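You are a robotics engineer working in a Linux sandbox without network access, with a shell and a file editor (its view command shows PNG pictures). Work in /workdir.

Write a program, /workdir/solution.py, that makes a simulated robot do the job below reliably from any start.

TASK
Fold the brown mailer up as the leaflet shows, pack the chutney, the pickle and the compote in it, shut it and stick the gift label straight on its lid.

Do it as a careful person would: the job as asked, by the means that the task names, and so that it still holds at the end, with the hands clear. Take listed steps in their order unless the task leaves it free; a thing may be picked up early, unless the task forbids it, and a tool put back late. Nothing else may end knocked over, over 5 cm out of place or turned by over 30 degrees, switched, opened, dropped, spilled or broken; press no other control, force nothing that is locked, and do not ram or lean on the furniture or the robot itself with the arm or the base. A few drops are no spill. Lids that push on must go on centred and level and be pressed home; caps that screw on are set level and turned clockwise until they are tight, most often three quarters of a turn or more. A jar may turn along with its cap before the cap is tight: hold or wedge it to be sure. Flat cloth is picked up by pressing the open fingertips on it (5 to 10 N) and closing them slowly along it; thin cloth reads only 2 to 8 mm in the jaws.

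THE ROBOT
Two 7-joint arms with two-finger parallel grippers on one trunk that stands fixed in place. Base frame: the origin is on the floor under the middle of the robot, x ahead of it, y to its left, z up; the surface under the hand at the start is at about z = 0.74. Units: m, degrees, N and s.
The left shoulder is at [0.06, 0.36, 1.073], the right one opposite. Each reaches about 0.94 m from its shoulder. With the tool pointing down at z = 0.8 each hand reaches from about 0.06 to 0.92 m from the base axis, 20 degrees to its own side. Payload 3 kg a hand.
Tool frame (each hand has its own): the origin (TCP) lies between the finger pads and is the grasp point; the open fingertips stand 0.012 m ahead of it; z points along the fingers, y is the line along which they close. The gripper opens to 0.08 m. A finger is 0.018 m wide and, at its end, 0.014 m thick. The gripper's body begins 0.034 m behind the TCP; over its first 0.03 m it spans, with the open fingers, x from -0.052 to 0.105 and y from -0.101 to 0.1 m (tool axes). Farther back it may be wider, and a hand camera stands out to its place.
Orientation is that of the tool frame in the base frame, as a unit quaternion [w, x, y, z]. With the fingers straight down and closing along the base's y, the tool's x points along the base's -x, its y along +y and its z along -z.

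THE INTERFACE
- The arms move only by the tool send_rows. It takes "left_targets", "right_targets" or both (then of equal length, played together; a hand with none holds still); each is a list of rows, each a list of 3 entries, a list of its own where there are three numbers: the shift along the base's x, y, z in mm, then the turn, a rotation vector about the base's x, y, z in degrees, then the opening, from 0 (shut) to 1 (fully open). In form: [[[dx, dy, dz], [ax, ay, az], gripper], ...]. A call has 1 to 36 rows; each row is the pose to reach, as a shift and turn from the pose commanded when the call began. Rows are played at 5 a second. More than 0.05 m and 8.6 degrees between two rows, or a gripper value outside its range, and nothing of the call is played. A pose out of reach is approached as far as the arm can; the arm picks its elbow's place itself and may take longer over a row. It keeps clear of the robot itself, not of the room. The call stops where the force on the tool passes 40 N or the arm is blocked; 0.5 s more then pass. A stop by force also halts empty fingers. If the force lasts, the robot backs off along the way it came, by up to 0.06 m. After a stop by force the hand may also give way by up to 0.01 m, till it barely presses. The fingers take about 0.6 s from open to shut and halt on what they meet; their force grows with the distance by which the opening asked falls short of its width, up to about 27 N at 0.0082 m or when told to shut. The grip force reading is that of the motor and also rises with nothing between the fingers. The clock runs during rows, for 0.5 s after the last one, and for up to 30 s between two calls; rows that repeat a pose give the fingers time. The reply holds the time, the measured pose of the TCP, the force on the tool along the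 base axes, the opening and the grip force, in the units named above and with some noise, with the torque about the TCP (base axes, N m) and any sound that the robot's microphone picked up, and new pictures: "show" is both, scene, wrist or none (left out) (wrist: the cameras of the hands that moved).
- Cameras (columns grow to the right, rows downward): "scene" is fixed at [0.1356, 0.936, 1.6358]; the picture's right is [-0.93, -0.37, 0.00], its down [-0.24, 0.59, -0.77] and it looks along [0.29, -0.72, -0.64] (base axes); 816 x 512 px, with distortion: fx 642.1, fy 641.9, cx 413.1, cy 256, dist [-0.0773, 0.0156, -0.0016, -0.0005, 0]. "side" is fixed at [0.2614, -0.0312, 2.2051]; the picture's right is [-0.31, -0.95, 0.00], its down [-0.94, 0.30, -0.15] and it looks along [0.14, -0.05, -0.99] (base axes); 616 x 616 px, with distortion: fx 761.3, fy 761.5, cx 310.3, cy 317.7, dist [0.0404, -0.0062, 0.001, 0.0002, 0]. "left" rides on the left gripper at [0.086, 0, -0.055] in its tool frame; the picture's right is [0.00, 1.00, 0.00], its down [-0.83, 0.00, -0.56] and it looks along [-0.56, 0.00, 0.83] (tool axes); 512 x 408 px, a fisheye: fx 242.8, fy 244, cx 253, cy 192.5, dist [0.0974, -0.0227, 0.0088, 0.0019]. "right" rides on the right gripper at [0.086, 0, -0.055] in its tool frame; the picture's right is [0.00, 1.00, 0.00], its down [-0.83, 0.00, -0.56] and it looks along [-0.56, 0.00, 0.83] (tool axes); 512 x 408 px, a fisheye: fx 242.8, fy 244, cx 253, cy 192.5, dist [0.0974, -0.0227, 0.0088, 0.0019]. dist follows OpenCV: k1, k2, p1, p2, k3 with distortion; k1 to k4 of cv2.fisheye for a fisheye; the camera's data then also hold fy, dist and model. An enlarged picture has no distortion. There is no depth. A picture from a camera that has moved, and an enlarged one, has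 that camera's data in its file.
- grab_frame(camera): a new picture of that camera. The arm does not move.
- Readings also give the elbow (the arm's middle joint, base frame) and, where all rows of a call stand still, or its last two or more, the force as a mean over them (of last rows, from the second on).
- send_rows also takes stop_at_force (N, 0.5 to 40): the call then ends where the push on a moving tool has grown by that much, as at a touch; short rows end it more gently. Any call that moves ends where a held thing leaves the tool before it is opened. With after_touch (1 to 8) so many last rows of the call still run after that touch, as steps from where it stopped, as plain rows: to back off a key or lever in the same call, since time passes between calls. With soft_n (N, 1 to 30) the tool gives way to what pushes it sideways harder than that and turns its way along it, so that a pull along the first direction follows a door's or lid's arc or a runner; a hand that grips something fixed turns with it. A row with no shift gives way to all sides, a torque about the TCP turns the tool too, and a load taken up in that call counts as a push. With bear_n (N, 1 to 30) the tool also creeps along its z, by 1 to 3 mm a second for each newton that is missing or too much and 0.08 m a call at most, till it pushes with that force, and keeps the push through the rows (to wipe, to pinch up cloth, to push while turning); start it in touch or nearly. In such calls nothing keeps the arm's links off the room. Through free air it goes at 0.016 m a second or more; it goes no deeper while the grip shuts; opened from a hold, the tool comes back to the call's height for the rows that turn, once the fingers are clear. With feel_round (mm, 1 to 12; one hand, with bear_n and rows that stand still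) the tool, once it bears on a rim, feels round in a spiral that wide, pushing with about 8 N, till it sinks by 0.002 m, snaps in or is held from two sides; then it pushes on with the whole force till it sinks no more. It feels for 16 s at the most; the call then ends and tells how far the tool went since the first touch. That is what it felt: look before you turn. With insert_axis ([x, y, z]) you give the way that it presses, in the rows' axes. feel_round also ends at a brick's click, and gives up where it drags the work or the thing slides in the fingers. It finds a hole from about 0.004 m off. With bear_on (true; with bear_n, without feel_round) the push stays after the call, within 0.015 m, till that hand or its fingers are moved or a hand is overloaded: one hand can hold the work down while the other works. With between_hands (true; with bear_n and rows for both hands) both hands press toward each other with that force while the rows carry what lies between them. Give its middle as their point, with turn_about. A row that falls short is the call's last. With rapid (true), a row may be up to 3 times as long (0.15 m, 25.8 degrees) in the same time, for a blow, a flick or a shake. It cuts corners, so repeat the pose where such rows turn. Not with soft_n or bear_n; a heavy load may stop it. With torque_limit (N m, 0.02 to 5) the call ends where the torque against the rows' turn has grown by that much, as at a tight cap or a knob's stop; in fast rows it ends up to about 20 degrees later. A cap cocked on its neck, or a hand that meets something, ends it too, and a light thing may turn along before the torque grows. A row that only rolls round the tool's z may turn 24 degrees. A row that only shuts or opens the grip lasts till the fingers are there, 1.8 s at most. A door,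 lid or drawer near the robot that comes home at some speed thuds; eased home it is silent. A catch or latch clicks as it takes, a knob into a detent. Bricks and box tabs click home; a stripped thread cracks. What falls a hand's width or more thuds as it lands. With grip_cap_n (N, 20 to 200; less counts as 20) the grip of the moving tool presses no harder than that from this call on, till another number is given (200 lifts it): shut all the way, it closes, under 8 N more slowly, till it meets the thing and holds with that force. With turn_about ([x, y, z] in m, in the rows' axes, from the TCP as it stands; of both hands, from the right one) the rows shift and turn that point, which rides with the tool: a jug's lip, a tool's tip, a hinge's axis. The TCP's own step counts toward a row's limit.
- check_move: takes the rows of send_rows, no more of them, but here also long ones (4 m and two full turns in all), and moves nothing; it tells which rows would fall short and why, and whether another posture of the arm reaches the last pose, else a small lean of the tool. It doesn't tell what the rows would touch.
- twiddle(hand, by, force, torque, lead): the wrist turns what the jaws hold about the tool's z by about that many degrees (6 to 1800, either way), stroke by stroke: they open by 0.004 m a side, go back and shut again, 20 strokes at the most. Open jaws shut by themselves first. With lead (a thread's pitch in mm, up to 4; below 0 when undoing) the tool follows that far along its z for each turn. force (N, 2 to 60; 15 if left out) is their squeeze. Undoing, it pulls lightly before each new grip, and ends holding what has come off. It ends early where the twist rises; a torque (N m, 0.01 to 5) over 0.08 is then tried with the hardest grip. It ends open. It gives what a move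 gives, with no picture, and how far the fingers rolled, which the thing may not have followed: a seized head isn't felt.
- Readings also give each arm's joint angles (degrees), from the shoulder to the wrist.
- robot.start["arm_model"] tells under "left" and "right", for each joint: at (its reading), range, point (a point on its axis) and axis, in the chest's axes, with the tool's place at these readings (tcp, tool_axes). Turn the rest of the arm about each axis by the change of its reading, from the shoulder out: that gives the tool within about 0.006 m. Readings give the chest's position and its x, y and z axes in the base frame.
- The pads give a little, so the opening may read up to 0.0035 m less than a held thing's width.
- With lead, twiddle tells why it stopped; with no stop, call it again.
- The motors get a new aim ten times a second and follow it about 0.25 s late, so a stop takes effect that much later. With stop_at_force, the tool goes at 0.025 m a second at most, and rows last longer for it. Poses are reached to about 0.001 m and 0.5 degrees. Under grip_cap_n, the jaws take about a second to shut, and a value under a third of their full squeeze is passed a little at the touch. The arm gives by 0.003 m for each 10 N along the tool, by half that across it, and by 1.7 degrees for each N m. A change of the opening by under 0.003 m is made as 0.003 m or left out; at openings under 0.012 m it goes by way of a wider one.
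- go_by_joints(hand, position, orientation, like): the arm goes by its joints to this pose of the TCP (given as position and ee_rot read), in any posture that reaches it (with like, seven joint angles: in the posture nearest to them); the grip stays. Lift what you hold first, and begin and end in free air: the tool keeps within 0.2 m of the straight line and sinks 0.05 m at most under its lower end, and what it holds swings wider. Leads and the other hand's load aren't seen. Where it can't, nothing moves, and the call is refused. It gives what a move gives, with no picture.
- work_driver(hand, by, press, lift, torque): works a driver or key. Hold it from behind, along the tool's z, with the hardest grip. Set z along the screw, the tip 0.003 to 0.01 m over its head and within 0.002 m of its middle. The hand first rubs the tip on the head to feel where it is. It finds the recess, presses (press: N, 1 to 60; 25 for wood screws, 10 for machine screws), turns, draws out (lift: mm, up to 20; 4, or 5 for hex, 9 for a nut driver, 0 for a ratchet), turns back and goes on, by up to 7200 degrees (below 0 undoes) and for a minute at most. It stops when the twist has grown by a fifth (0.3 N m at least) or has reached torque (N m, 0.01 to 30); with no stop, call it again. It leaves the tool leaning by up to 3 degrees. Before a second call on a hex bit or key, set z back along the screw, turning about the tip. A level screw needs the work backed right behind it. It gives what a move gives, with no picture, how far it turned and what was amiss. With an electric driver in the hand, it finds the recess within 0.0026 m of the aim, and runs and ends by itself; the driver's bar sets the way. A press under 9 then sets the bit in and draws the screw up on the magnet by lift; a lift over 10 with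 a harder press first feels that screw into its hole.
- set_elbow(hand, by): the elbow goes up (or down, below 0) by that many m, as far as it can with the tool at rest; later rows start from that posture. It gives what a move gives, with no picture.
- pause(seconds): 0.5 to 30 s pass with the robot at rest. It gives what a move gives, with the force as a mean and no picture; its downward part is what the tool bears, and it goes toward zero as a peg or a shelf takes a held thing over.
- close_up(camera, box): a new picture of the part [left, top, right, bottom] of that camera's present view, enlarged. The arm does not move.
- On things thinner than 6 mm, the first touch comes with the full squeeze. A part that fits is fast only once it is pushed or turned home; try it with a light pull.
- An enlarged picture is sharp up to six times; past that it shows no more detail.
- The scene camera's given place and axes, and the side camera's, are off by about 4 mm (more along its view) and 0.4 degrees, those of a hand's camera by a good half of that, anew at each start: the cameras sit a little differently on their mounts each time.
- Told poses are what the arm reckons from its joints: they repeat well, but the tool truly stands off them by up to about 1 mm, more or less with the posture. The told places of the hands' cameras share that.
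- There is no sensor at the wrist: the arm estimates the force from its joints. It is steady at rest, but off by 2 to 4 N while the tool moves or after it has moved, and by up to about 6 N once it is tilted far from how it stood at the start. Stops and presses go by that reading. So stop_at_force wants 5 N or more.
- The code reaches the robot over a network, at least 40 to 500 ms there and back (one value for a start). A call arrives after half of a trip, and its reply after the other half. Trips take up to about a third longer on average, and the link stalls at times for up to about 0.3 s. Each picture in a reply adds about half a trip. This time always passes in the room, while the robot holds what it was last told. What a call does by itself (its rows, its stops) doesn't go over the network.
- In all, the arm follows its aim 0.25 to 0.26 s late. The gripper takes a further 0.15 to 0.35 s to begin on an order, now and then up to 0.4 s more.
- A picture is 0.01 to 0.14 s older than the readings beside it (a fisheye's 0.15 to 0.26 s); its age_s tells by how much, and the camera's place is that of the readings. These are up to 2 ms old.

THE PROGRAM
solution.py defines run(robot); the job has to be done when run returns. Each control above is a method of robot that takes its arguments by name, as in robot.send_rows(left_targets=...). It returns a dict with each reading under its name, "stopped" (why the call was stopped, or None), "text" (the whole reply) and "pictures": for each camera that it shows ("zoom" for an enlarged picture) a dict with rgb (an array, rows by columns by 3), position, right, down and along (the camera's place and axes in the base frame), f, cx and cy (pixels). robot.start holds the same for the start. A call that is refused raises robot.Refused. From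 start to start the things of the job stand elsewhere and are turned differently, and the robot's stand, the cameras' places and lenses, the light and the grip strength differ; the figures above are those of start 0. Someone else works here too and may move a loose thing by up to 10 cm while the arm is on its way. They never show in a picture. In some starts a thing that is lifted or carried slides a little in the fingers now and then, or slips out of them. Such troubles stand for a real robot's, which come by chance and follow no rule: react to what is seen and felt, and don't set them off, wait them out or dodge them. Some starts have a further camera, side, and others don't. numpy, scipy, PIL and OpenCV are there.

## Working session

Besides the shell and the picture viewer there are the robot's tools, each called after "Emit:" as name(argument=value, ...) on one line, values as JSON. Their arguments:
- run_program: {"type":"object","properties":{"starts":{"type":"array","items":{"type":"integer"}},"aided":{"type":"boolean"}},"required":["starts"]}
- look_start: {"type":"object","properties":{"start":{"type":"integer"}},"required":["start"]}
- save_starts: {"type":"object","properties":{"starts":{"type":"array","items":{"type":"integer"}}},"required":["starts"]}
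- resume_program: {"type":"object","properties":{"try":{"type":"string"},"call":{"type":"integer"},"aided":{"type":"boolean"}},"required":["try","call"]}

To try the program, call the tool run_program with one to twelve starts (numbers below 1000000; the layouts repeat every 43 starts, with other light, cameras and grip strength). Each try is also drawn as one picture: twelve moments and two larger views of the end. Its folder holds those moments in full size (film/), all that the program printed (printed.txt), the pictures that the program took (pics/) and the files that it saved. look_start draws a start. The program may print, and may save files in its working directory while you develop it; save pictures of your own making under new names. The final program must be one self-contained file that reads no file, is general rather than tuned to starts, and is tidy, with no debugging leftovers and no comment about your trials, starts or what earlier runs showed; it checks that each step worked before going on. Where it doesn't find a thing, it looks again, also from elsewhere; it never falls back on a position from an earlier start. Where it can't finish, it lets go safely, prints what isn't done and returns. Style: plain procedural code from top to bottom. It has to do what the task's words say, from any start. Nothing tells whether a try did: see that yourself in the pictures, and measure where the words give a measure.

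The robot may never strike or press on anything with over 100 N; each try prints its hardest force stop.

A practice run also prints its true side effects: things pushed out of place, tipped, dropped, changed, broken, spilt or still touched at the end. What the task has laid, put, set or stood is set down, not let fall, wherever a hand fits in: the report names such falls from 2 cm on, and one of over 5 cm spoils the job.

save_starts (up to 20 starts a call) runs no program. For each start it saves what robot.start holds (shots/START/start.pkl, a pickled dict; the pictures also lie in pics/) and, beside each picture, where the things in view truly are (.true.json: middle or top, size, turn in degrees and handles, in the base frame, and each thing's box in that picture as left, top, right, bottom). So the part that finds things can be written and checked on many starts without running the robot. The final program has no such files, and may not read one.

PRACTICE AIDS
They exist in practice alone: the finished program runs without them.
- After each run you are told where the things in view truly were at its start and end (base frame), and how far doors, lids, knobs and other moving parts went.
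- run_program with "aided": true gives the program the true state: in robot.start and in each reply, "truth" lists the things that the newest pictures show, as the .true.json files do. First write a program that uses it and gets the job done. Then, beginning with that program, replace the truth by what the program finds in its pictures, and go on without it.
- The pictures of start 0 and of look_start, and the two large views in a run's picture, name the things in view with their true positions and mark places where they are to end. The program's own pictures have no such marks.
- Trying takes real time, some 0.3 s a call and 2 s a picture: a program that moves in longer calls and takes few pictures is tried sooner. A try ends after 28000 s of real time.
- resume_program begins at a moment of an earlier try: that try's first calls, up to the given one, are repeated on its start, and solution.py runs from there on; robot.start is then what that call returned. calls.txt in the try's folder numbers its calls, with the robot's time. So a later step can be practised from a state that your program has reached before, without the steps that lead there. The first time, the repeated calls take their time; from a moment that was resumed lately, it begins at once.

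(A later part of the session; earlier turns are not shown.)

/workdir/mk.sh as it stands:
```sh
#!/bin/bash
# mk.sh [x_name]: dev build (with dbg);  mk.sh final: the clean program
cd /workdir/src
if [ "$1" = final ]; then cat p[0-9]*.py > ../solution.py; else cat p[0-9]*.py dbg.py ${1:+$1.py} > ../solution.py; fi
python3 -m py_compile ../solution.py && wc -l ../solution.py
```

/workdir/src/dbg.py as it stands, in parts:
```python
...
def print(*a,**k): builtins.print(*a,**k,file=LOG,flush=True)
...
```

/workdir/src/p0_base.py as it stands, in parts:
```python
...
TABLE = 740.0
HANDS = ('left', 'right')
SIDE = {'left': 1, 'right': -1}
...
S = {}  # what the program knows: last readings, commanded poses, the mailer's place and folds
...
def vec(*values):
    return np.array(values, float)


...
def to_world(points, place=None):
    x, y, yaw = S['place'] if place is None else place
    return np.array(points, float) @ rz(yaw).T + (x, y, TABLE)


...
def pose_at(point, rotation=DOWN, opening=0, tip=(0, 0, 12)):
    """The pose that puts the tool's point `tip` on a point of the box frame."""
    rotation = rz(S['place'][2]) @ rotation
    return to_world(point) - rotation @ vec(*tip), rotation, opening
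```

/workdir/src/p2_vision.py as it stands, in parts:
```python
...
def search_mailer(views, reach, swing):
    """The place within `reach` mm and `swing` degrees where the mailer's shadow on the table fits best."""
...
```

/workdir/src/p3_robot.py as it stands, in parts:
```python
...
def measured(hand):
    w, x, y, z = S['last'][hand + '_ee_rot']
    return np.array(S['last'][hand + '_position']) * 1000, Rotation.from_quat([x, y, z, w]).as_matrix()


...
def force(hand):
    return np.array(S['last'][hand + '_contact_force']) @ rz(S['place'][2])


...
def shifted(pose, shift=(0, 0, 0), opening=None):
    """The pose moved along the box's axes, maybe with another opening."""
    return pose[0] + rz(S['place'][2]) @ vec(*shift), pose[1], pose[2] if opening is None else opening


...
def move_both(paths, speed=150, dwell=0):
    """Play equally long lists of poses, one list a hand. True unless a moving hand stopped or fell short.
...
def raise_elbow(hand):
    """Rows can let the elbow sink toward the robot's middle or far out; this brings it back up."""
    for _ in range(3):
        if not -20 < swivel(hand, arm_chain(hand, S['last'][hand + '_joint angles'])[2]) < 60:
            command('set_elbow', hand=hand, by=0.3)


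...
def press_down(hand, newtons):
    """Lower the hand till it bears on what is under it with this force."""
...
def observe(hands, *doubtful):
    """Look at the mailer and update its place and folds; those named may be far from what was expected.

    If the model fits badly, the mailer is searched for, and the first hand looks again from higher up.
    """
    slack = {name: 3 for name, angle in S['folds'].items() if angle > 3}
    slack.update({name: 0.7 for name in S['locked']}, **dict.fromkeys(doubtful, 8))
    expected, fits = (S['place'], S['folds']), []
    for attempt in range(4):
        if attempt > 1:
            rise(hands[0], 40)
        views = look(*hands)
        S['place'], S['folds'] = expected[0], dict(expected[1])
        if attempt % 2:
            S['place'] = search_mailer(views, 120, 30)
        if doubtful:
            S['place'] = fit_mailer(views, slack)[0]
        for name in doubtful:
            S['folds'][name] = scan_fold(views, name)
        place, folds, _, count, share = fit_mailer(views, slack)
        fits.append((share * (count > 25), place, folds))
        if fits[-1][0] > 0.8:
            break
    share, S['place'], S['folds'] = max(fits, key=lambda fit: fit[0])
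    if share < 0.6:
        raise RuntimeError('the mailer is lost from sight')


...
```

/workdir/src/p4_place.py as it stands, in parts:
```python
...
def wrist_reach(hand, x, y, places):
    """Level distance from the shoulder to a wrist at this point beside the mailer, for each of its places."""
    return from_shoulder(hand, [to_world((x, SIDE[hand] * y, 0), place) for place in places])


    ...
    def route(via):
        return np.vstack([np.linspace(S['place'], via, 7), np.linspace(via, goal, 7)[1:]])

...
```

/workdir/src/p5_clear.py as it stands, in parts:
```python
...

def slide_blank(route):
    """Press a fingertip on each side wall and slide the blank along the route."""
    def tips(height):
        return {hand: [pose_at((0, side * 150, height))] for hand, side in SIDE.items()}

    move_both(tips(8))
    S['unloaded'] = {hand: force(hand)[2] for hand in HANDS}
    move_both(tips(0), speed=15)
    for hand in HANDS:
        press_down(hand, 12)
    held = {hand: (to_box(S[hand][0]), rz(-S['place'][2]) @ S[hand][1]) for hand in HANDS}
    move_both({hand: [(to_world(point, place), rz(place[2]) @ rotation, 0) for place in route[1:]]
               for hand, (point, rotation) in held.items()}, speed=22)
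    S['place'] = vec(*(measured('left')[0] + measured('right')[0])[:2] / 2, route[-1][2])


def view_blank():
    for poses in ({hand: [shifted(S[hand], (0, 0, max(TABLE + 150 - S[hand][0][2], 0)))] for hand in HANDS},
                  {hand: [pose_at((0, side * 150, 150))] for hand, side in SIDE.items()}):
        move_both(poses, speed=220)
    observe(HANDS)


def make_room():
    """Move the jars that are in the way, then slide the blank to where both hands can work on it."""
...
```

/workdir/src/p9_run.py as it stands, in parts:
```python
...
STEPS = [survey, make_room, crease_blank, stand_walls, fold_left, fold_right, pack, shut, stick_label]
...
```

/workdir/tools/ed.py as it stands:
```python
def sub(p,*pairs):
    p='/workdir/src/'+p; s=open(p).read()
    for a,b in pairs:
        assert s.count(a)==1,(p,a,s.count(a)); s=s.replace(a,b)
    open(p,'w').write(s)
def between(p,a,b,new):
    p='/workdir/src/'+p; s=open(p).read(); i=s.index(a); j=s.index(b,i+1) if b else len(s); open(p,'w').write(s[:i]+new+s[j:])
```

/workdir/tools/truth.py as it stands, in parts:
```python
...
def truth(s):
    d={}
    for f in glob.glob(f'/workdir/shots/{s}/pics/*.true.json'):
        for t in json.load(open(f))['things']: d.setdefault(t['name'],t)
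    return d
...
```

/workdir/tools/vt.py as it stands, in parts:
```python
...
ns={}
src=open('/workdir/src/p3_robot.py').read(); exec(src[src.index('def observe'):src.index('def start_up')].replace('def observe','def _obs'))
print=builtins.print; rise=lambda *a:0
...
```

```bash
cd /workdir; cp -r src src_bak16; ls runs/127_start325 runs/127_start325/pics | head -120 | tr '\n' ' '; sed -n 66,102p runs/127_start325/calls.txt | tr '\n' ';'
```

```text
runs/127_start325: calls.txt film film.png pics printed.txt solution.py  runs/127_start325/pics: 000_left.json 000_left.png 000_right.json 000_right.png 000_scene.json 000_scene.png 000_side.json 000_side.png 003_left.json 003_left.png 004_right.json 004_right.png 008_left.json 008_left.png 009_right.json 009_right.png 012_left.json 012_left.png 013_right.json 013_right.png 017_left.json 017_left.png 018_right.json 018_right.png 022_left.json 022_left.png 023_right.json 023_right.png 026_left.json 026_left.png 027_right.json 027_right.png 031_left.json 031_left.png 032_right.json 032_right.png 037_left.json 037_left.png 050_left.json 050_left.png 063_left.json 063_left.png 077_left.json 077_left.png 078_right.json 078_right.png 103_left.json 103_left.png 104_right.json 104_right.png 106_left.json 106_left.png 107_right.json 107_right.png 111_left.json 111_left.png 112_right.json 112_right.png 115_left.json 115_left.png 116_right.json 116_right.png 66 92.9 s send_rows;67 94.0 s send_rows;68 95.0 s send_rows;69 96.0 s send_rows;70 97.1 s send_rows;71 98.1 s send_rows;72 99.2 s send_rows;73 100.2 s send_rows;74 101.3 s send_rows;75 102.3 s send_rows;76 103.4 s send_rows;77 104.6 s send_rows;78 105.6 s send_rows;79 113.5 s send_rows;80 120.3 s send_rows;81 121.8 s send_rows;82 122.6 s send_rows;83 123.8 s pause;84 123.9 s grab_frame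;85 124.1 s grab_frame;86 125.4 s pause;87 125.5 s grab_frame;88 125.8 s grab_frame;89 127.1 s send_rows;90 128.3 s pause;91 128.4 s grab_frame;92 128.6 s grab_frame;93 129.8 s send_rows;94 130.9 s pause;95 131.1 s grab_frame;96 131.3 s grab_frame;97 133.4 s send_rows;98 134.4 s send_rows;99 135.7 s send_rows;100 137.5 s send_rows;101 138.6 s send_rows;102 139.9 s send_rows;
```

View /workdir/runs/127_start325/film.png

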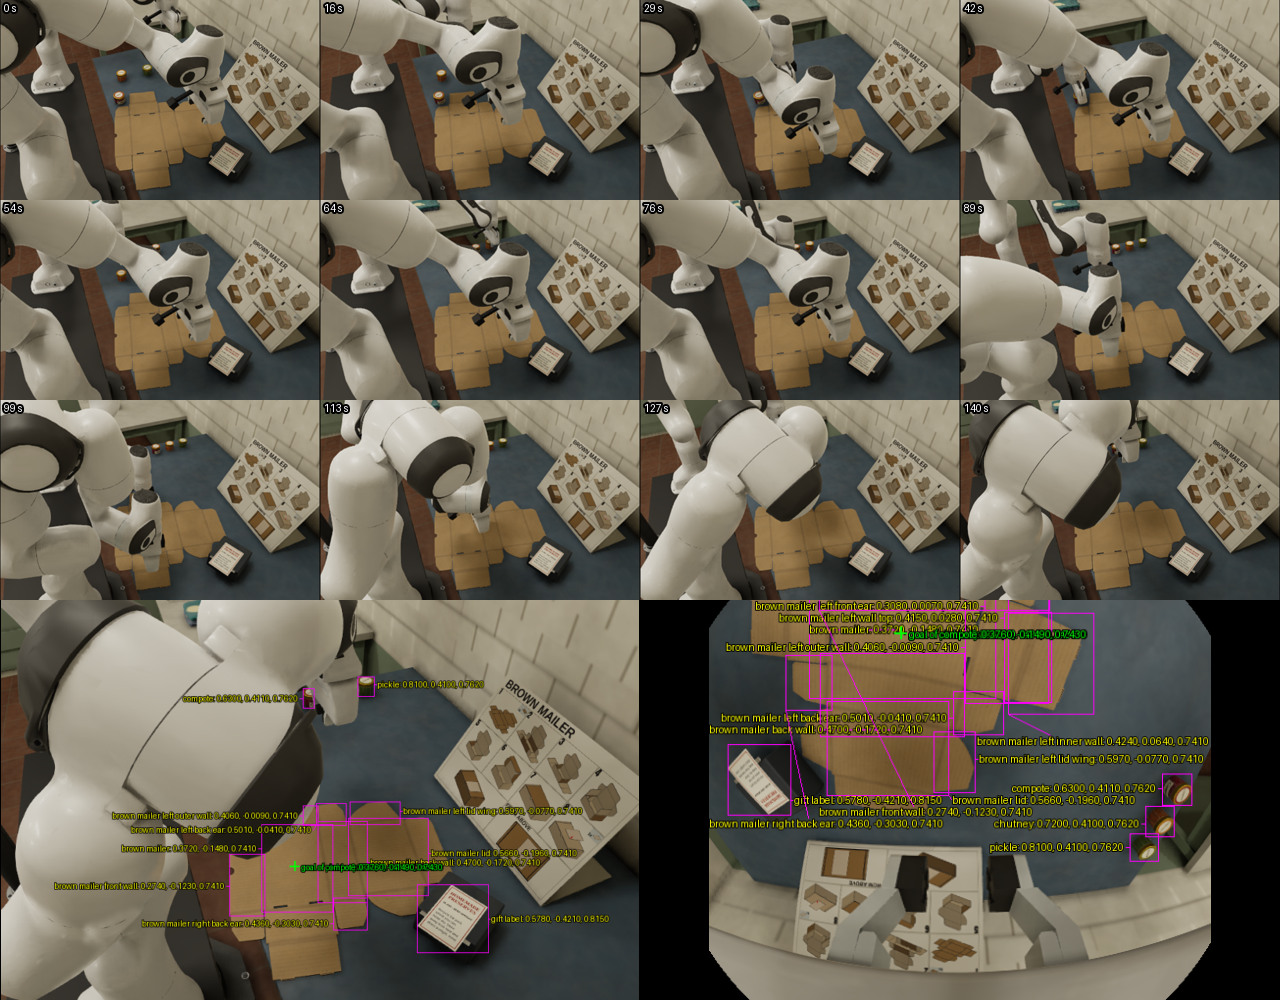

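```bash
cd /workdir && cat src/x_slide.py src/x_survey.py | head -50; sed -n 1,30p runs/113_start153/log.txt | cut -c1-200; cat tools/ld.py; cat tools/truth.py
```

```text
def slide(route,N,speed,rot=DOWN):
    def tips(height):
        return {hand: [pose_at((0, side * 150, height),rot)] for hand, side in SIDE.items()}
    move_both(tips(8))
    S['unloaded'] = {hand: force(hand)[2] for hand in HANDS}
    move_both(tips(3.3-N/3.5), speed=15)
    for hand in HANDS: press_down(hand, N)
    f0=[force(h).round() for h in HANDS]
    held = {hand: (to_box(S[hand][0]), rz(-S['place'][2]) @ S[hand][1]) for hand in HANDS}
    ok=move_both({hand: [(to_world(point, place), rz(place[2]) @ rotation, 0) for place in route[1:]] for hand, (point, rotation) in held.items()}, speed=speed)
    print(N,speed,ok,f0,[force(h).round() for h in HANDS],S['last']['stopped'],np.round(S['last']['right_joint angles']),tplace())
    if not ok: print(S['last']['text'][:900].replace('\n',' / '))
    move_both({h:[shifted(S[h],(0,0,12))] for h in HANDS}); S['place']=tplace()
def run(robot):
    restore_at(robot,'110_start25',92); command('grab_frame',camera='right')
    A=S['place'].copy(); B=vec(453,7,-13)
    for N,speed in ((12,45),(12,45),(12,22),(12,22),(7,45),(7,45)):
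        slide(np.linspace(S['place'],B,7),N,speed)
        slide(np.linspace(S['place'],A,7),N,speed)
def run(robot):
    start_up(robot); views=[]
    for x,y,tilt in ((430,260,15),(570,280,0)):
        move_both({h:[(vec(x,SIDE[h]*y,1080),ry(tilt)@DOWN,80)] for h in HANDS},speed=220); views+=look(*HANDS)
    S['place']=search_mailer(views,300,60); note('coarse')
    x,y,_=S['place']
    for dx,dy,z,yaw in ((20,170,1020,90),(20,160,880,90),(0,160,880,0)):
        move_both({h:[(vec(max(x+dx,420),y+SIDE[h]*dy,z),rz(-SIDE[h]*yaw)@DOWN,80)] for h in HANDS},speed=220)
        print([measured(h)[0]-S[h][0] for h in HANDS]); views+=look(*HANDS); print([measured(h)[0]-S[h][0] for h in HANDS])
    S['place'],_,S['mount'],n,share=fit_mailer(views,{},True); note('cal',n,share,S['mount'])
    h='left'; R=rz(-90)@DOWN
    move('right',(vec(450,-400,1000),DOWN,80))
    for press,d in ((12,(0,-15,0)),(20,(-15,0,0)),(20,(0,0,-6))):
        move(h,pose_at((40,0,60),R,80),pose_at((40,0,8),R,80)); f0=force(h)[2]
        move(h,pose_at((40,0,3-press/3),R,80),speed=30,dwell=2); note('pressed',force(h)[2]-f0)
        old=S['place'].copy(); S['place']=old+d
        move(h,pose_at((40,0,3-press/3),R,80),speed=50); note('dragged')
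        rise(h,120); S['place']=fit_mailer(look(h),{})[0]; note('moved',S['place']-old)
== STAGE 0 survey after call 0
== STAGE 1 make_room after call 28
[28 36s] choose_workplace [470.  70.   0.] | [ 0.3 -0.4 -0.1]  | F [ 1.  0. -2.] [-0.  1. -0.] sw [1, 1]
[35 51s] pick_jar compote 0 | [ 0.3 -0.4 -0.2]  | F [-1.  0. -3.] [-1.  1. -1.] sw [0, 2] chut[-95. 375.  22.] pick[ 44. 401.  22.] comp[-110.  206.   38.]
[36 55s] carry_jar compote (0, 0) True | [ 0.3 -0.5 -0.1]  | F [-1.  0. -3.] [-0.  1. -1.] sw [-1, 2] chut[-95. 375.  22.] pick[ 44. 401.  22.] comp[112. 593.  38.]
[39 60s] set_jar_down (0, 0) True | [ 0.3 -0.5 -0.1]  | F [-2.  1. -1.] [-0.  1. -1.] sw [-1, 2] chut[-95. 375.  22.] pick[ 44. 401.  22.] comp[112. 592.  22.]
[45 70s] pick_jar chutney 0 | [ 0.4 -0.4 -0.1]  | F [-1.  0. -4.] [-2.  0. -0.] sw [1, 2] chut[-94. 375.  38.] pick[ 43. 401.  22.] comp[112. 593.  22.]
[46 75s] carry_jar chutney (0, 0) True | [ 0.3 -0.5 -0.1]  | F [ 0. -0. -2.] [-2. -0.  0.] sw [3, 2] chut[201. 614.  39.] pick[ 44. 401.  22.] comp[112. 592.  22.]
[49 80s] set_jar_down (0, 0) True | [ 0.3 -0.5 -0.1]  | F [ 0.  0. -0.] [-2. -0.  0.] sw [3, 2] chut[201. 614.  22.] pick[ 44. 401.  22.] comp[112. 592.  22.]
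[55 91s] pick_jar pickle 0 | [ 0.3 -0.4 -0.1]  | F [-0.  0. -2.] [-1. -0. -0.] sw [3, 2] chut[200. 615.  22.] pick[ 43. 402.  37.] comp[112. 593.  22.]
  STOP 56 stopped in row 5 (left hand): the held thing left the tool; the commanded pose is now the measured o
    mv 56 l[165.6 462.9  45. ] g0.0 F[-1. -0. -2.] 
[56 93s] carry_jar pickle (0, 0) False | [ 0.4 -0.5 -0.2]  | F [-1. -0. -2.] [-1. -0. -0.] sw [4, 2] chut[201. 614.  22.] pick[ 77. 421.  22.] comp[113. 592.  22.]
[77 119s] pick_jar pickle 0 | [ 0.4 -0.5 -0.1]  | F [-1.  2. -2.] [-1.  1.  0.] sw [3, 2] chut[201. 615.  22.] pick[ 76. 421.  37.] comp[112. 593.  22.]
[78 122s] carry_jar pickle (0, 0) True | [ 0.3 -0.5 -0.1]  | F [-2. -0. -1.] [-1.  1. -0.] sw [4, 2] chut[201. 614.  22.] pick[283. 651.  38.] comp[112. 592.  22.]
[81 127s] set_jar_down (0, 0) True | [ 0.3 -0.5 -0.1]  | F [ 0.  1. -2.] [-1.  1. -0.] sw [4, 2] chut[201. 614.  22.] pick[283. 652.  22.] comp[112. 592.  22.]
[86 136s] observe ('left', 'right') 581 0.95 | [ 1.4  0.2 -0. ]  | F [0. 1. 0.] [-1. -1. -2.] sw [4, -56]
[91 156s] slide_blank  | [ 1.  13.4  1.6]  | F [-3. -2. 13.] [-6. -4. 11.] sw [4, -53]
[96 161s] observe ('left', 'right') 582 0.95 | [ 1.3  0.6 -0.1]  | F [-0.  0. -2.] [-2. -1.  0.] sw [-1, -52]
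[101 165s] observe ('left', 'right') 594 0.97 | [ 1.2 -0.  -0. ]  | F [-2.  1. -1.] [-1. -0.  1.] sw [0, -52]
[106 178s] slide_blank  | [0.7 1.7 0.1]  | F [-4.  1. 12.] [-6. -3. 13.] sw [5, -52]
[111 183s] observe ('left', 'right') 590 0.97 | [1.2 0.3 0.1]  | F [-1. -1. -1.] [-0.  0. -1.] sw [-1, -51]
[116 188s] observe ('left', 'right') 591 0.97 | [1.5 0.2 0. ]  | F [-1.  1. -0.] [ 0. -0. -1.] sw [-1, -51]
== STAGE 2 crease_blank after call 116
[124 202s] observe ['left'] 303 1.00 | [ 0.3  1.  -0.2]  | F [-1. -0. -2.] [-5. -1. 28.] sw [-1, -22]
[128 212s] lift_flap left  | [-0.4  1.1 -0.1] lbe=0/28 | F [-1.  2. -1.] [-5. -1. 28.] sw [11, -22]
[131 215s] observe ['left'] left back ear 255 0.97 | [ 0.8  1.  -0.3] lbe=27 | F [-0.  2. -1.] [-5. -1. 28.] sw [6, -22]
[135 227s] bend_flap left  | [ 0.7  1.  -0.2] lbe=27/93 | F [-2.  1.  1.] [-5. -2. 29.] sw [15, -22]
[138 230s] observe ['left'] left back ear 251 1.00 | [ 1.1  0.9 -0.2]  | F [ 0. -0. -3.] [-5. -1. 28.] sw [6, -22]
[142 240s] lift_flap left  | [ 2.1  1.2 -0.6] lfe=0/27 | F [-1.  1. -1.] [-4. -2. 29.] sw [6, -22]
import sys,time,glob,pickle; sys.path.insert(0,'/workdir/tools')
from truth import truth,start
for f in sorted(glob.glob('/workdir/src/p[0-9]*.py')): exec(open(f).read())
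OFFLINE=1; _mv=make_view; CW=choose_workplace
exec(open('/workdir/src/dbg.py').read()); make_view=_mv
def load(run,pat='*'):
    out=[]; S['white']={}
    for f in sorted(glob.glob(f'/workdir/runs/{run}*/view{pat}.pkl')):
        d=pickle.load(open(f,'rb')); S['white']=d['S'].get('white',S['white']); v=make_view(d['hand'],d['pic']); v['truth']=d['truth']; v['S']=d['S']; v['file']=f; out.append(v)
    return out
def restore(v):
    import copy; S.update(copy.deepcopy(v['S'])); D['truth']=v['truth']
def draw(v,scale=2,place=None,folds=None):
    im=cv2.resize((v['rgb']-4).clip(0,255).astype(np.uint8)[:,:,::-1],None,fx=scale,fy=scale,interpolation=cv2.INTER_CUBIC)
    place=S['place'] if place is None else place; folds=folds or S['folds']
    for u in model_mask(v,place,folds)[1][2]: cv2.circle(im,tuple(((u+.5)*scale-.5).round().astype(int).tolist()),0,(0,0,255),-1)
    for u in find_edges(v,place,folds,4)[3]: cv2.circle(im,tuple(((u+.5)*scale-.5).round().astype(int).tolist()),1,(0,255,0),-1)
    return im
import json,glob,pickle
def truth(s):
    d={}
    for f in glob.glob(f'/workdir/shots/{s}/pics/*.true.json'):
        for t in json.load(open(f))['things']: d.setdefault(t['name'],t)
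    return d
def start(s): return pickle.load(open(f'/workdir/shots/{s}/start.pkl','rb'))
```

```bash
cd /workdir && cat > /tmp/a.py <<'E'
exec(open('tools/ld.py').read())
S['shoulder']={'left':vec(60,360),'right':vec(60,-360)}
for s in range(43):
    t=truth(s)['brown mailer']; yaw=t['yaw']+90; c=vec(*t['centre'][:2])*1000
    p=[vec(*c,yaw)]
    r=[[int(wrist_reach(h,x,145,p)[0]) for h in HANDS] for x in (0,50,100)]
    if min(r[0])<380: builtins.print(s,p[0].round(),r)
E
python3 /tmp/a.py
```

```text
0 [ 431. -148.  -20.] [[561, 330], [608, 373], [655, 417]]
2 [429.  69.  19.] [[356, 508], [393, 556], [433, 605]]
14 [409.  19.  18.] [[365, 461], [398, 510], [434, 559]]
16 [378. -93. -11.] [[464, 315], [508, 358], [552, 402]]
17 [394.  37.   7.] [[363, 433], [404, 477], [447, 523]]
24 [ 372. -148.  -14.] [[505, 285], [548, 330], [592, 376]]
25 [440. -19. -31.] [[521, 374], [571, 397], [621, 424]]
32 [403.   1.  13.] [[379, 435], [414, 483], [452, 531]]
33 [388.  74.  -6.] [[371, 426], [419, 460], [468, 498]]
37 [365.  42.   9.] [[332, 417], [371, 461], [412, 507]]
39 [375.   4.   4.] [[370, 392], [411, 436], [453, 481]]
```

```bash
cd /workdir && python3 - <<'E'
exec(open('tools/ed.py').read())
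sub('p5_clear.py',('''def slide_blank(route):
    """Press a fingertip on each side wall and slide the blank along the route."""
    def tips(height):
        return {hand: [pose_at((0, side * 150, height))] for hand, side in SIDE.items()}

    move_both(tips(8))
    S['unloaded'] = {hand: force(hand)[2] for hand in HANDS}
    move_both(tips(0), speed=15)
    for hand in HANDS:
        press_down(hand, 12)
''','''def blank_poses(height):
    """A fingertip over each side wall; or further forward, over the back ears, if a wrist would be cramped."""
    x = min((0, 50, 100), key=lambda x: max(0, *(350 - wrist_reach(hand, x, 145, [S['place']])[0] for hand in HANDS)))
    return {hand: [pose_at((x, side * 145, height))] for hand, side in SIDE.items()}


def slide_blank(route):
    """Press a fingertip on each side of the blank and slide it along the route."""
    if not move_both(blank_poses(8)):
        return
    S['unloaded'] = {hand: force(hand)[2] for hand in HANDS}
    move_both(blank_poses(0), speed=15)
    for hand in HANDS:
        press_down(hand, 12)
'''),('''    S['place'] = vec(*(measured('left')[0] + measured('right')[0])[:2] / 2, route[-1][2])
''','''    S['place'] = min(route, key=lambda place: np.linalg.norm(to_world(held['left'][0], place) - measured('left')[0]))
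'''),('''    for poses in ({hand: [shifted(S[hand], (0, 0, max(TABLE + 150 - S[hand][0][2], 0)))] for hand in HANDS},
                  {hand: [pose_at((0, side * 150, 150))] for hand, side in SIDE.items()}):
        move_both(poses, speed=220)
    observe(HANDS)
''','''    for poses in ({hand: [shifted(S[hand], (0, 0, max(TABLE + 150 - S[hand][0][2], 0)))] for hand in HANDS},
                  blank_poses(150)):
        move_both(poses, speed=220)
    for hand in HANDS:
        raise_elbow(hand)
    observe(HANDS)
'''))
sub('p3_robot.py',("S['place'] = search_mailer(views, 120, 30)","S['place'] = search_mailer(views, 120 * attempt, 30)"))
E
cat > src/x_room.py <<'E'
del STEPS[2:]
E
./mk.sh x_room; awk 'length>120' src/p*.py | wc -l
```

```text
1749 ../solution.py
0
```

Emit:
run_program(starts=[325,153,145,172], aided=true)

```text
start 325: the program ran to its end; ended at 135 s after 99 calls; force stops 1, the hardest at 40 N; side effects: none; picture: runs/128_start325/film.png
truly, at the start (base frame, m): brown mailer middle [0.372, -0.148, 0.741], turned -104.0 degrees; chutney middle [0.37, 0.239, 0.762], turned 155.0 degrees; brown mailer inside top [0.376, -0.149, 0.743], turned -104.0 degrees; pickle middle [0.511, 0.231, 0.762], turned -160.0 degrees; compote middle [0.315, 0.078, 0.762], turned 16.0 degrees; gift label middle [0.578, -0.421, 0.815], turned -64.0 degrees; brown mailer right lid wing middle [0.537, -0.316, 0.741], turned to 0.0 degrees (shut 90.0, open 0.0); label feeder middle [0.601, -0.409, 0.777], turned -64.0 degrees; brown mailer right back ear middle [0.436, -0.303, 0.741], turned to 0.0 degrees (shut 90.0, open 0.0); brown mailer lid middle [0.566, -0.196, 0.741], turned to -0.0 degrees (shut 90.0, open 0.0); brown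 mailer back wall middle [0.47, -0.172, 0.741], turned to -0.0 degrees (shut 90.0, open 0.0); brown mailer right outer wall middle [0.337, -0.286, 0.741], turned to 0.0 degrees (shut 90.0, open 0.0); brown mailer tuck flap middle [0.659, -0.219, 0.741], turned to -0.0 degrees (shut 90.0, open 0.0); brown mailer right wall top middle [0.328, -0.323, 0.741], turned to 0.0 degrees (shut 90.0, open 0.0); brown mailer right inner wall middle [0.319, -0.359, 0.741], turned to 0.0 degrees (shut 90.0, open 0.0); brown mailer left inner wall middle [0.424, 0.064, 0.741], turned to 0.0 degrees (shut 90.0, open 0.0)
truly, at the end (base frame, m): brown mailer middle [0.477, 0.07, 0.742], turned -91.0 degrees; chutney middle [0.72, 0.41, 0.762], turned 155.0 degrees; brown mailer inside top [0.481, 0.07, 0.743], turned -91.0 degrees; pickle middle [0.81, 0.41, 0.762], turned -160.0 degrees; compote middle [0.63, 0.41, 0.762], turned 16.0 degrees; gift label middle [0.578, -0.421, 0.815], turned -64.0 degrees; brown mailer right outer wall middle [0.474, -0.073, 0.742], turned to 0.0 degrees (shut 90.0, open 0.0); brown mailer left outer wall middle [0.48, 0.213, 0.741], turned to -0.0 degrees (shut 90.0, open 0.0); brown mailer right wall top middle [0.473, -0.111, 0.742], turned to -0.0 degrees (shut 90.0, open 0.0); brown mailer left wall top middle [0.48, 0.25, 0.741], turned to 0.0 degrees (shut 90.0, open 0.0); brown mailer right inner wall middle [0.473, -0.148, 0.742], turned to -0.0 degrees (shut 90.0, open 0.0); brown mailer left inner wall middle [0.481, 0.288, 0.741], turned to -0.0 degrees (shut 90.0, open 0.0); brown mailer right back ear middle [0.574, -0.067, 0.742], turned to 0.0 degrees (shut 90.0, open 0.0); brown mailer right front ear middle [0.374, -0.063, 0.742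], turned to 0.0 degrees (shut 90.0, open 0.0); brown mailer left back ear middle [0.579, 0.203, 0.742], turned to 0.0 degrees (shut 90.0, open 0.0); brown mailer left front ear middle [0.38, 0.207, 0.742], turned to 0.0 degrees (shut 90.0, open 0.0)
truly, parts that move: brown mailer right lid wing turns from 90 (shut) to 0 (open) degrees: 0 at the start, 0 to 0 on the way, 0 at the end; brown mailer right back ear turns from 90 (shut) to 0 (open) degrees: 0 at the start, 0 to 0 on the way, 0 at the end; brown mailer lid turns from 90 (shut) to 0 (open) degrees: -0 at the start, -0 to -0 on the way, -0 at the end; brown mailer back wall turns from 90 (shut) to 0 (open) degrees: -0 at the start, -0 to -0 on the way, -0 at the end; brown mailer right outer wall turns from 90 (shut) to 0 (open) degrees: 0 at the start, 0 to 0 on the way, 0 at the end; brown mailer tuck flap turns from 90 (shut) to 0 (open) degrees: -0 at the start, -0 to -0 on the way, -0 at the end; brown mailer right wall top turns from 90 (shut) to 0 (open) degrees: 0 at the start, 0 to 0 on the way, -0 at the end; brown mailer right inner wall turns from 90 (shut) to 0 (open) degrees: 0 at the start, 0 to 0 on the way, -0 at the end
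DONE

start 153: the program ran to its end; ended at 137 s after 82 calls; force stops 0; side effects: none; picture: runs/128_start153/film.png
truly, at the start (base frame, m): brown mailer middle [0.372, -0.148, 0.741], turned -104.0 degrees; chutney middle [0.37, 0.239, 0.762], turned 155.0 degrees; brown mailer inside top [0.376, -0.149, 0.743], turned -104.0 degrees; pickle middle [0.511, 0.231, 0.762], turned -160.0 degrees; compote middle [0.315, 0.078, 0.762], turned 16.0 degrees; gift label middle [0.578, -0.421, 0.815], turned -64.0 degrees; brown mailer right lid wing middle [0.537, -0.316, 0.741], turned to 0.0 degrees (shut 90.0, open 0.0); label feeder middle [0.601, -0.409, 0.777], turned -64.0 degrees; brown mailer right back ear middle [0.436, -0.303, 0.741], turned to 0.0 degrees (shut 90.0, open 0.0); brown mailer lid middle [0.566, -0.196, 0.741], turned to -0.0 degrees (shut 90.0, open 0.0); brown mailer back wall middle [0.47, -0.172, 0.741], turned to -0.0 degrees (shut 90.0, open 0.0); brown mailer left inner wall middle [0.424, 0.064, 0.741], turned to 0.0 degrees (shut 90.0, open 0.0); brown mailer tuck flap middle [0.659, -0.219, 0.741], turned to -0.0 degrees (shut 90.0, open 0.0); brown mailer left wall top middle [0.415, 0.028, 0.741], turned to 0.0 degrees (shut 90.0, open 0.0); brown mailer right outer wall middle [0.337, -0.286, 0.741], turned to 0.0 degrees (shut 90.0, open 0.0); brown mailer right wall top middle [0.328, -0.323, 0.741], turned to 0.0 degrees (shut 90.0, open 0.0)
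truly, at the end (base frame, m): brown mailer middle [0.471, 0.06, 0.742], turned -91.0 degrees; chutney middle [0.714, 0.4, 0.762], turned 155.0 degrees; brown mailer inside top [0.475, 0.06, 0.743], turned -91.0 degrees; pickle middle [0.804, 0.401, 0.762], turned -160.0 degrees; compote middle [0.624, 0.401, 0.762], turned 15.0 degrees; gift label middle [0.578, -0.421, 0.815], turned -64.0 degrees; brown mailer left outer wall middle [0.473, 0.203, 0.742], turned to 0.0 degrees (shut 90.0, open 0.0); brown mailer right outer wall middle [0.468, -0.083, 0.742], turned to 0.0 degrees (shut 90.0, open 0.0); brown mailer left wall top middle [0.474, 0.241, 0.742], turned to 0.0 degrees (shut 90.0, open 0.0); brown mailer right wall top middle [0.468, -0.121, 0.742], turned to -0.0 degrees (shut 90.0, open 0.0); brown mailer left inner wall middle [0.475, 0.278, 0.742], turned to -0.0 degrees (shut 90.0, open 0.0); brown mailer right inner wall middle [0.467, -0.158, 0.742], turned to -0.0 degrees (shut 90.0, open 0.0); brown mailer left back ear middle [0.573, 0.194, 0.742], turned to 0.0 degrees (shut 90.0, open 0.0); brown mailer right back ear middle [0.568, -0.076, 0.742], turned to 0.0 degrees (shut 90.0, open 0.0); brown mailer right front ear middle [0.369, -0.073, 0.742], turned to 0.0 degrees (shut 90.0, open 0.0); brown mailer left front ear middle [0.374, 0.197, 0.742], turned to 0.0 degrees (shut 90.0, open 0.0)
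truly, parts that move: brown mailer right lid wing turns from 90 (shut) to 0 (open) degrees: 0 at the start, 0 to 0 on the way, 0 at the end; brown mailer right back ear turns from 90 (shut) to 0 (open) degrees: 0 at the start, 0 to 0 on the way, 0 at the end; brown mailer lid turns from 90 (shut) to 0 (open) degrees: -0 at the start, -0 to -0 on the way, -0 at the end; brown mailer back wall turns from 90 (shut) to 0 (open) degrees: -0 at the start, -0 to -0 on the way, -0 at the end; brown mailer left inner wall turns from 90 (shut) to 0 (open) degrees: 0 at the start, 0 to 0 on the way, -0 at the end; brown mailer tuck flap turns from 90 (shut) to 0 (open) degrees: -0 at the start, -0 to -0 on the way, -0 at the end; brown mailer left wall top turns from 90 (shut) to 0 (open) degrees: 0 at the start, 0 to 0 on the way, 0 at the end; brown mailer right outer wall turns from 90 (shut) to 0 (open) degrees: 0 at the start, 0 to 0 on the way, 0 at the end
DONE

start 145: the program ran to its end; ended at 101 s after 81 calls; force stops 0; side effects: none; picture: runs/128_start145/film.png
truly, at the start (base frame, m): brown mailer middle [0.378, -0.093, 0.741], turned -101.0 degrees; chutney middle [0.329, 0.218, 0.762], turned 101.0 degrees; brown mailer inside top [0.382, -0.094, 0.743], turned -101.0 degrees; pickle middle [0.525, 0.09, 0.762], turned 108.0 degrees; compote middle [0.624, 0.234, 0.762], turned -99.0 degrees; gift label middle [0.658, -0.447, 0.815], turned -75.0 degrees; brown mailer right lid wing middle [0.553, -0.251, 0.741], turned to 0.0 degrees (shut 90.0, open 0.0); brown mailer left inner wall middle [0.417, 0.121, 0.741], turned to 0.0 degrees (shut 90.0, open 0.0); brown mailer right back ear middle [0.451, -0.244, 0.741], turned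 to 0.0 degrees (shut 90.0, open 0.0); brown mailer lid middle [0.575, -0.13, 0.741], turned to -0.0 degrees (shut 90.0, open 0.0); brown mailer left wall top middle [0.411, 0.085, 0.741], turned to 0.0 degrees (shut 90.0, open 0.0); brown mailer left back ear middle [0.5, 0.021, 0.741], turned to 0.0 degrees (shut 90.0, open 0.0); brown mailer back wall middle [0.477, -0.112, 0.741], turned to -0.0 degrees (shut 90.0, open 0.0); brown mailer tuck flap middle [0.669, -0.147, 0.741], turned to -0.0 degrees (shut 90.0, open 0.0); brown mailer left outer wall middle [0.404, 0.047, 0.741], turned to 0.0 degrees (shut 90.0, open 0.0); brown mailer left lid wing middle [0.598, -0.009, 0.741], turned to 0.0 degrees (shut 90.0, open 0.0)
truly, at the end (base frame, m): brown mailer middle [0.387, -0.033, 0.742], turned -91.0 degrees; chutney middle [0.466, 0.36, 0.762], turned 101.0 degrees; brown mailer inside top [0.391, -0.033, 0.743], turned -91.0 degrees; pickle middle [0.555, 0.39, 0.762], turned 123.0 degrees; compote middle [0.541, 0.3, 0.762], turned -99.0 degrees; gift label middle [0.658, -0.447, 0.815], turned -75.0 degrees; brown mailer right outer wall middle [0.384, -0.176, 0.742], turned to -0.0 degrees (shut 90.0, open 0.0); brown mailer left outer wall middle [0.389, 0.11, 0.742], turned to 0.0 degrees (shut 90.0, open 0.0); brown mailer right wall top middle [0.384, -0.214, 0.742], turned to 0.1 degrees (shut 90.0, open 0.0); brown mailer left wall top middle [0.39, 0.148, 0.742], turned to 0.1 degrees (shut 90.0, open 0.0); brown mailer right inner wall middle [0.383, -0.251, 0.742], turned to -0.0 degrees (shut 90.0, open 0.0); brown mailer left inner wall middle [0.391, 0.185, 0.742], turned to -0.0 degrees (shut 90.0, open 0.0); brown mailer right back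 ear middle [0.484, -0.169, 0.742], turned to 0.1 degrees (shut 90.0, open 0.0); brown mailer left front ear middle [0.29, 0.104, 0.742], turned to 0.0 degrees (shut 90.0, open 0.0); brown mailer right front ear middle [0.285, -0.166, 0.742], turned to 0.0 degrees (shut 90.0, open 0.0); brown mailer left back ear middle [0.489, 0.1, 0.742], turned to 0.0 degrees (shut 90.0, open 0.0)
truly, parts that move: brown mailer right lid wing turns from 90 (shut) to 0 (open) degrees: 0 at the start, 0 to 0 on the way, 0 at the end; brown mailer left inner wall turns from 90 (shut) to 0 (open) degrees: 0 at the start, 0 to 0 on the way, -0 at the end; brown mailer right back ear turns from 90 (shut) to 0 (open) degrees: 0 at the start, 0 to 0.1 on the way, 0.1 at the end; brown mailer lid turns from 90 (shut) to 0 (open) degrees: -0 at the start, -0 to -0 on the way, -0 at the end; brown mailer left wall top turns from 90 (shut) to 0 (open) degrees: 0 at the start, 0 to 0.1 on the way, 0.1 at the end; brown mailer left back ear turns from 90 (shut) to 0 (open) degrees: 0 at the start, 0 to 0 on the way, 0 at the end; brown mailer back wall turns from 90 (shut) to 0 (open) degrees: -0 at the start, -0 to -0 on the way, -0 at the end; brown mailer tuck flap turns from 90 (shut) to 0 (open) degrees: -0 at the start, -0 to -0 on the way, -0 at the end
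DONE

start 172: the program ran to its end; ended at 121 s after 92 calls; force stops 0; side effects: none; picture: runs/128_start172/film.png
truly, at the start (base frame, m): brown mailer middle [0.431, -0.148, 0.741], turned -110.0 degrees; chutney middle [0.441, 0.29, 0.762], turned -128.0 degrees; brown mailer inside top [0.435, -0.149, 0.743], turned -110.0 degrees; pickle middle [0.624, 0.074, 0.762], turned 168.0 degrees; compote middle [0.386, 0.162, 0.762], turned -153.0 degrees; gift label middle [0.458, -0.481, 0.815], turned -94.0 degrees; brown mailer right lid wing middle [0.577, -0.333, 0.741], turned to 0.0 degrees (shut 90.0, open 0.0); brown mailer left inner wall middle [0.506, 0.057, 0.741], turned to 0.0 degrees (shut 90.0, open 0.0); brown mailer lid middle [0.619, -0.217, 0.741], turned to -0.0 degrees (shut 90.0, open 0.0); brown mailer right back ear middle [0.478, -0.309, 0.741], turned to 0.0 degrees (shut 90.0, open 0.0); brown mailer back wall middle [0.526, -0.183, 0.741], turned to -0.0 degrees (shut 90.0, open 0.0); brown mailer left wall top middle [0.493, 0.022, 0.741], turned to 0.0 degrees (shut 90.0, open 0.0); brown mailer tuck flap middle [0.709, -0.25, 0.741], turned to -0.0 degrees (shut 90.0, open 0.0); label feeder middle [0.484, -0.483, 0.777], turned -94.0 degrees; brown mailer right outer wall middle [0.381, -0.282, 0.741], turned to 0.0 degrees (shut 90.0, open 0.0); brown mailer left outer wall middle [0.48, -0.013, 0.741], turned to 0.0 degrees (shut 90.0, open 0.0)
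truly, at the end (base frame, m): brown mailer middle [0.462, 0.013, 0.742], turned -92.0 degrees; chutney middle [0.541, 0.41, 0.762], turned -93.0 degrees; brown mailer inside top [0.466, 0.013, 0.743], turned -92.0 degrees; pickle middle [0.631, 0.439, 0.762], turned -177.0 degrees; compote middle [0.616, 0.35, 0.762], turned -153.0 degrees; gift label middle [0.458, -0.481, 0.815], turned -94.0 degrees; brown mailer left outer wall middle [0.466, 0.156, 0.741], turned to -0.0 degrees (shut 90.0, open 0.0); brown mailer right outer wall middle [0.459, -0.13, 0.742], turned to 0.0 degrees (shut 90.0, open 0.0); brown mailer left wall top middle [0.467, 0.194, 0.742], turned to 0.1 degrees (shut 90.0, open 0.0); brown mailer right wall top middle [0.458, -0.168, 0.742], turned to 0.1 degrees (shut 90.0, open 0.0); brown mailer left inner wall middle [0.468, 0.231, 0.742], turned to -0.0 degrees (shut 90.0, open 0.0); brown mailer right inner wall middle [0.457, -0.205, 0.742], turned to -0.0 degrees (shut 90.0, open 0.0); brown mailer left front ear middle [0.366, 0.15, 0.742], turned to 0.0 degrees (shut 90.0, open 0.0); brown mailer right back ear middle [0.558, -0.125, 0.742], turned to 0.1 degrees (shut 90.0, open 0.0); brown mailer left back ear middle [0.566, 0.145, 0.742], turned to 0.0 degrees (shut 90.0, open 0.0); brown mailer right front ear middle [0.359, -0.119, 0.742], turned to 0.0 degrees (shut 90.0, open 0.0)
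truly, parts that move: brown mailer right lid wing turns from 90 (shut) to 0 (open) degrees: 0 at the start, 0 to 0 on the way, 0 at the end; brown mailer left inner wall turns from 90 (shut) to 0 (open) degrees: 0 at the start, 0 to 0 on the way, -0 at the end; brown mailer lid turns from 90 (shut) to 0 (open) degrees: -0 at the start, -0 to -0 on the way, -0 at the end; brown mailer right back ear turns from 90 (shut) to 0 (open) degrees: 0 at the start, 0 to 0.1 on the way, 0.1 at the end; brown mailer back wall turns from 90 (shut) to 0 (open) degrees: -0 at the start, -0 to -0 on the way, 0 at the end; brown mailer left wall top turns from 90 (shut) to 0 (open) degrees: 0 at the start, 0 to 0.1 on the way, 0.1 at the end; brown mailer tuck flap turns from 90 (shut) to 0 (open) degrees: -0 at the start, -0 to -0 on the way, -0 at the end; brown mailer right outer wall turns from 90 (shut) to 0 (open) degrees: 0 at the start, 0 to 0 on the way, 0 at the end
DONE
```

```bash
cd /workdir && for d in runs/128_*; do echo == $d; grep -v -E "pick_jar|carry_jar|set_jar" $d/log.txt | cut -c1-200; done; grep -A3 -B3 STOP runs/128_start325/log.txt | cut -c1-220; sed -n 60,99p runs/128_start325/calls.txt | tr '\n' ';'
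```

```text
== runs/128_start145
== STAGE 0 survey after call 0
== STAGE 1 make_room after call 28
[28 28s] choose_workplace [385. -30.   0.] | [-0.6 -0.7  0.2]  | F [ 1. -2.  0.] [-1. -0.  0.] sw [1, 0]
[64 82s] observe ('left', 'right') 578 0.97 | [-0.4 -0.6  0.3]  | F [ 0. -1. -0.] [-0.  0.  1.] sw [2, 0]
[69 93s] slide_blank  | [-2.   3.3  1. ]  | F [ 0. -5. 11.] [-2. -6. 13.] sw [2, 0]
[74 96s] observe ('left', 'right') 617 0.97 | [-0.3 -0.4  0.2]  | F [ 1. -1. -2.] [-1.  1.  0.] sw [-1, 0]
[79 100s] observe ('left', 'right') 612 0.97 | [-0.5 -0.4  0.1]  | F [ 2. -0. -1.] [-1.  2. -0.] sw [-1, 0]
[81 100s] end | [-0.5 -0.4  0.1]  | F [ 2. -0. -1.] [-1.  2. -0.] sw [-1, 0]
== runs/128_start153
== STAGE 0 survey after call 0
== STAGE 1 make_room after call 28
[28 35s] choose_workplace [470.  70.   0.] | [ 0.5 -0.4 -0.1]  | F [ 0. -0. -0.] [-1. -1. -2.] sw [1, 1]
[64 102s] observe ('left', 'right') 505 0.94 | [ 1.5 -0.5 -0. ]  | F [-1.  0. -3.] [-1.  0. -0.] sw [7, 1]
[70 124s] slide_blank  | [-1.1  9.9  1. ]  | F [-3. -2. 10.] [-4. -4. 10.] sw [6, -1]
[75 129s] observe ('left', 'right') 597 0.97 | [ 1.3 -0.2 -0.1]  | F [ 1.  1. -1.] [-1. -1.  1.] sw [-1, 0]
[80 134s] observe ('left', 'right') 585 0.96 | [ 1.1 -0.4 -0.1]  | F [-3.  0. -2.] [-1. -1.  0.] sw [0, 0]
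[82 134s] end | [ 1.1 -0.4 -0.1]  | F [-3.  0. -2.] [-1. -1.  0.] sw [0, 0]
== runs/128_start172
== STAGE 0 survey after call 0
== STAGE 1 make_room after call 28
[28 27s] choose_workplace [460.  20.   0.] | [-0.6  0.   0.2]  | F [-0.  0. -1.] [-1.  2.  1.] sw [1, 1]
  STOP 46 stopped in row 5 (left hand): the held thing left the tool; the commanded pose is now the measured o
    mv 46 l[-88.6 562.4  41.4] g19.2 F[ 1. -1. -1.] 
[74 97s] observe ('left', 'right') 555 0.96 | [ 0.1 -0.3  0.2]  | F [ 1.  1. -1.] [1. 1. 3.] sw [7, 0]
[80 113s] slide_blank  | [-2.9  7.9  1.6]  | F [-1. -6.  9.] [-1. -4. 12.] sw [4, 1]
[85 117s] observe ('left', 'right') 626 0.97 | [-0.3  0.2  0.2]  | F [ 0. -1.  1.] [-1.  1.  1.] sw [0, 0]
[90 120s] observe ('left', 'right') 629 0.98 | [-0.2  0.1  0.2]  | F [-2.  0. -1.] [1. 0. 0.] sw [0, 0]
[92 120s] end | [-0.2  0.1  0.2]  | F [-2.  0. -1.] [1. 0. 0.] sw [0, 0]
== runs/128_start325
== STAGE 0 survey after call 0
== STAGE 1 make_room after call 28
[28 27s] choose_workplace [475.  80.   0.] | [0.6 0.2 0.1]  | F [ 1.  0. -0.] [-0. -1. -0.] sw [1, 1]
  STOP 33 stopped in row 7 (left hand): the force on the tool passed its limit at 40 N (the readings are from 
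    mv 33 l[-109.8  204.6   44.3] g80.0 F[ 0.  0. -0.] 
[81 106s] observe ('left', 'right') 550 0.98 | [0.7 0.5 0.1]  | F [ 0.  1. -2.] [-1. -1.  0.] sw [7, 1]
[87 127s] slide_blank  | [-2.1 10.3  1.2]  | F [-4. -4.  8.] [-3. -4. 12.] sw [6, 0]
[92 131s] observe ('left', 'right') 628 0.98 | [0.3 0.8 0.1]  | F [ 1.  0. -1.] [-1. -2.  0.] sw [0, 0]
[97 134s] observe ('left', 'right') 615 0.99 | [0.1 0.6 0. ]  | F [-1.  0. -0.] [-0. -2.  0.] sw [0, 0]
[99 134s] end | [0.1 0.6 0. ]  | F [-1.  0. -0.] [-0. -2.  0.] sw [0, 0]
== STAGE 0 survey after call 0
== STAGE 1 make_room after call 28
[28 27s] choose_workplace [475.  80.   0.] | [0.6 0.2 0.1]  | F [ 1.  0. -0.] [-0. -1. -0.] sw [1, 1]
  STOP 33 stopped in row 7 (left hand): the force on the tool passed its limit at 40 N (the readings are from 
    mv 33 l[-109.8  204.6   44.3] g80.0 F[ 0.  0. -0.] 
[52 59s] pick_jar compote 0 | [0.6 0.3 0.1]  | F [ 0. -1. -3.] [-0. -2. -1.] sw [0, 2] chut[-95. 375.  22.] pick[ 43. 401.  22.] comp[-144.  282.   38.]
[53 63s] carry_jar compote (0, 0) True | [0.6 0.2 0.1]  | F [ 1. -1. -2.] [-0. -3. -0.] sw [-1, 2] chut[-95. 375.  22.] pick[ 44. 401.  22.] comp[116. 603.  38.]
60 73.4 s send_rows;61 75.2 s send_rows;62 76.1 s send_rows;63 79.8 s send_rows;64 80.6 s send_rows;65 82.1 s send_rows;66 83.9 s send_rows;67 86.6 s send_rows;68 87.7 s pause;69 87.9 s grab_frame;70 90.0 s send_rows;71 91.8 s send_rows;72 92.7 s send_rows;73 95.6 s send_rows;74 96.5 s send_rows;75 97.9 s send_rows;76 99.8 s send_rows;77 101.2 s send_rows;78 104.4 s send_rows;79 105.5 s pause;80 105.7 s grab_frame;81 105.9 s grab_frame;82 108.0 s send_rows;83 109.2 s send_rows;84 110.0 s send_rows;85 110.9 s send_rows;86 118.7 s send_rows;87 126.6 s send_rows;88 128.2 s send_rows;89 129.4 s send_rows;90 130.6 s pause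;91 130.7 s grab_frame;92 130.9 s grab_frame;93 132.0 s send_rows;94 132.8 s send_rows;95 134.0 s pause;96 134.1 s grab_frame;97 134.3 s grab_frame;98 134.6 s grab_frame;99 134.8 s grab_frame;
```

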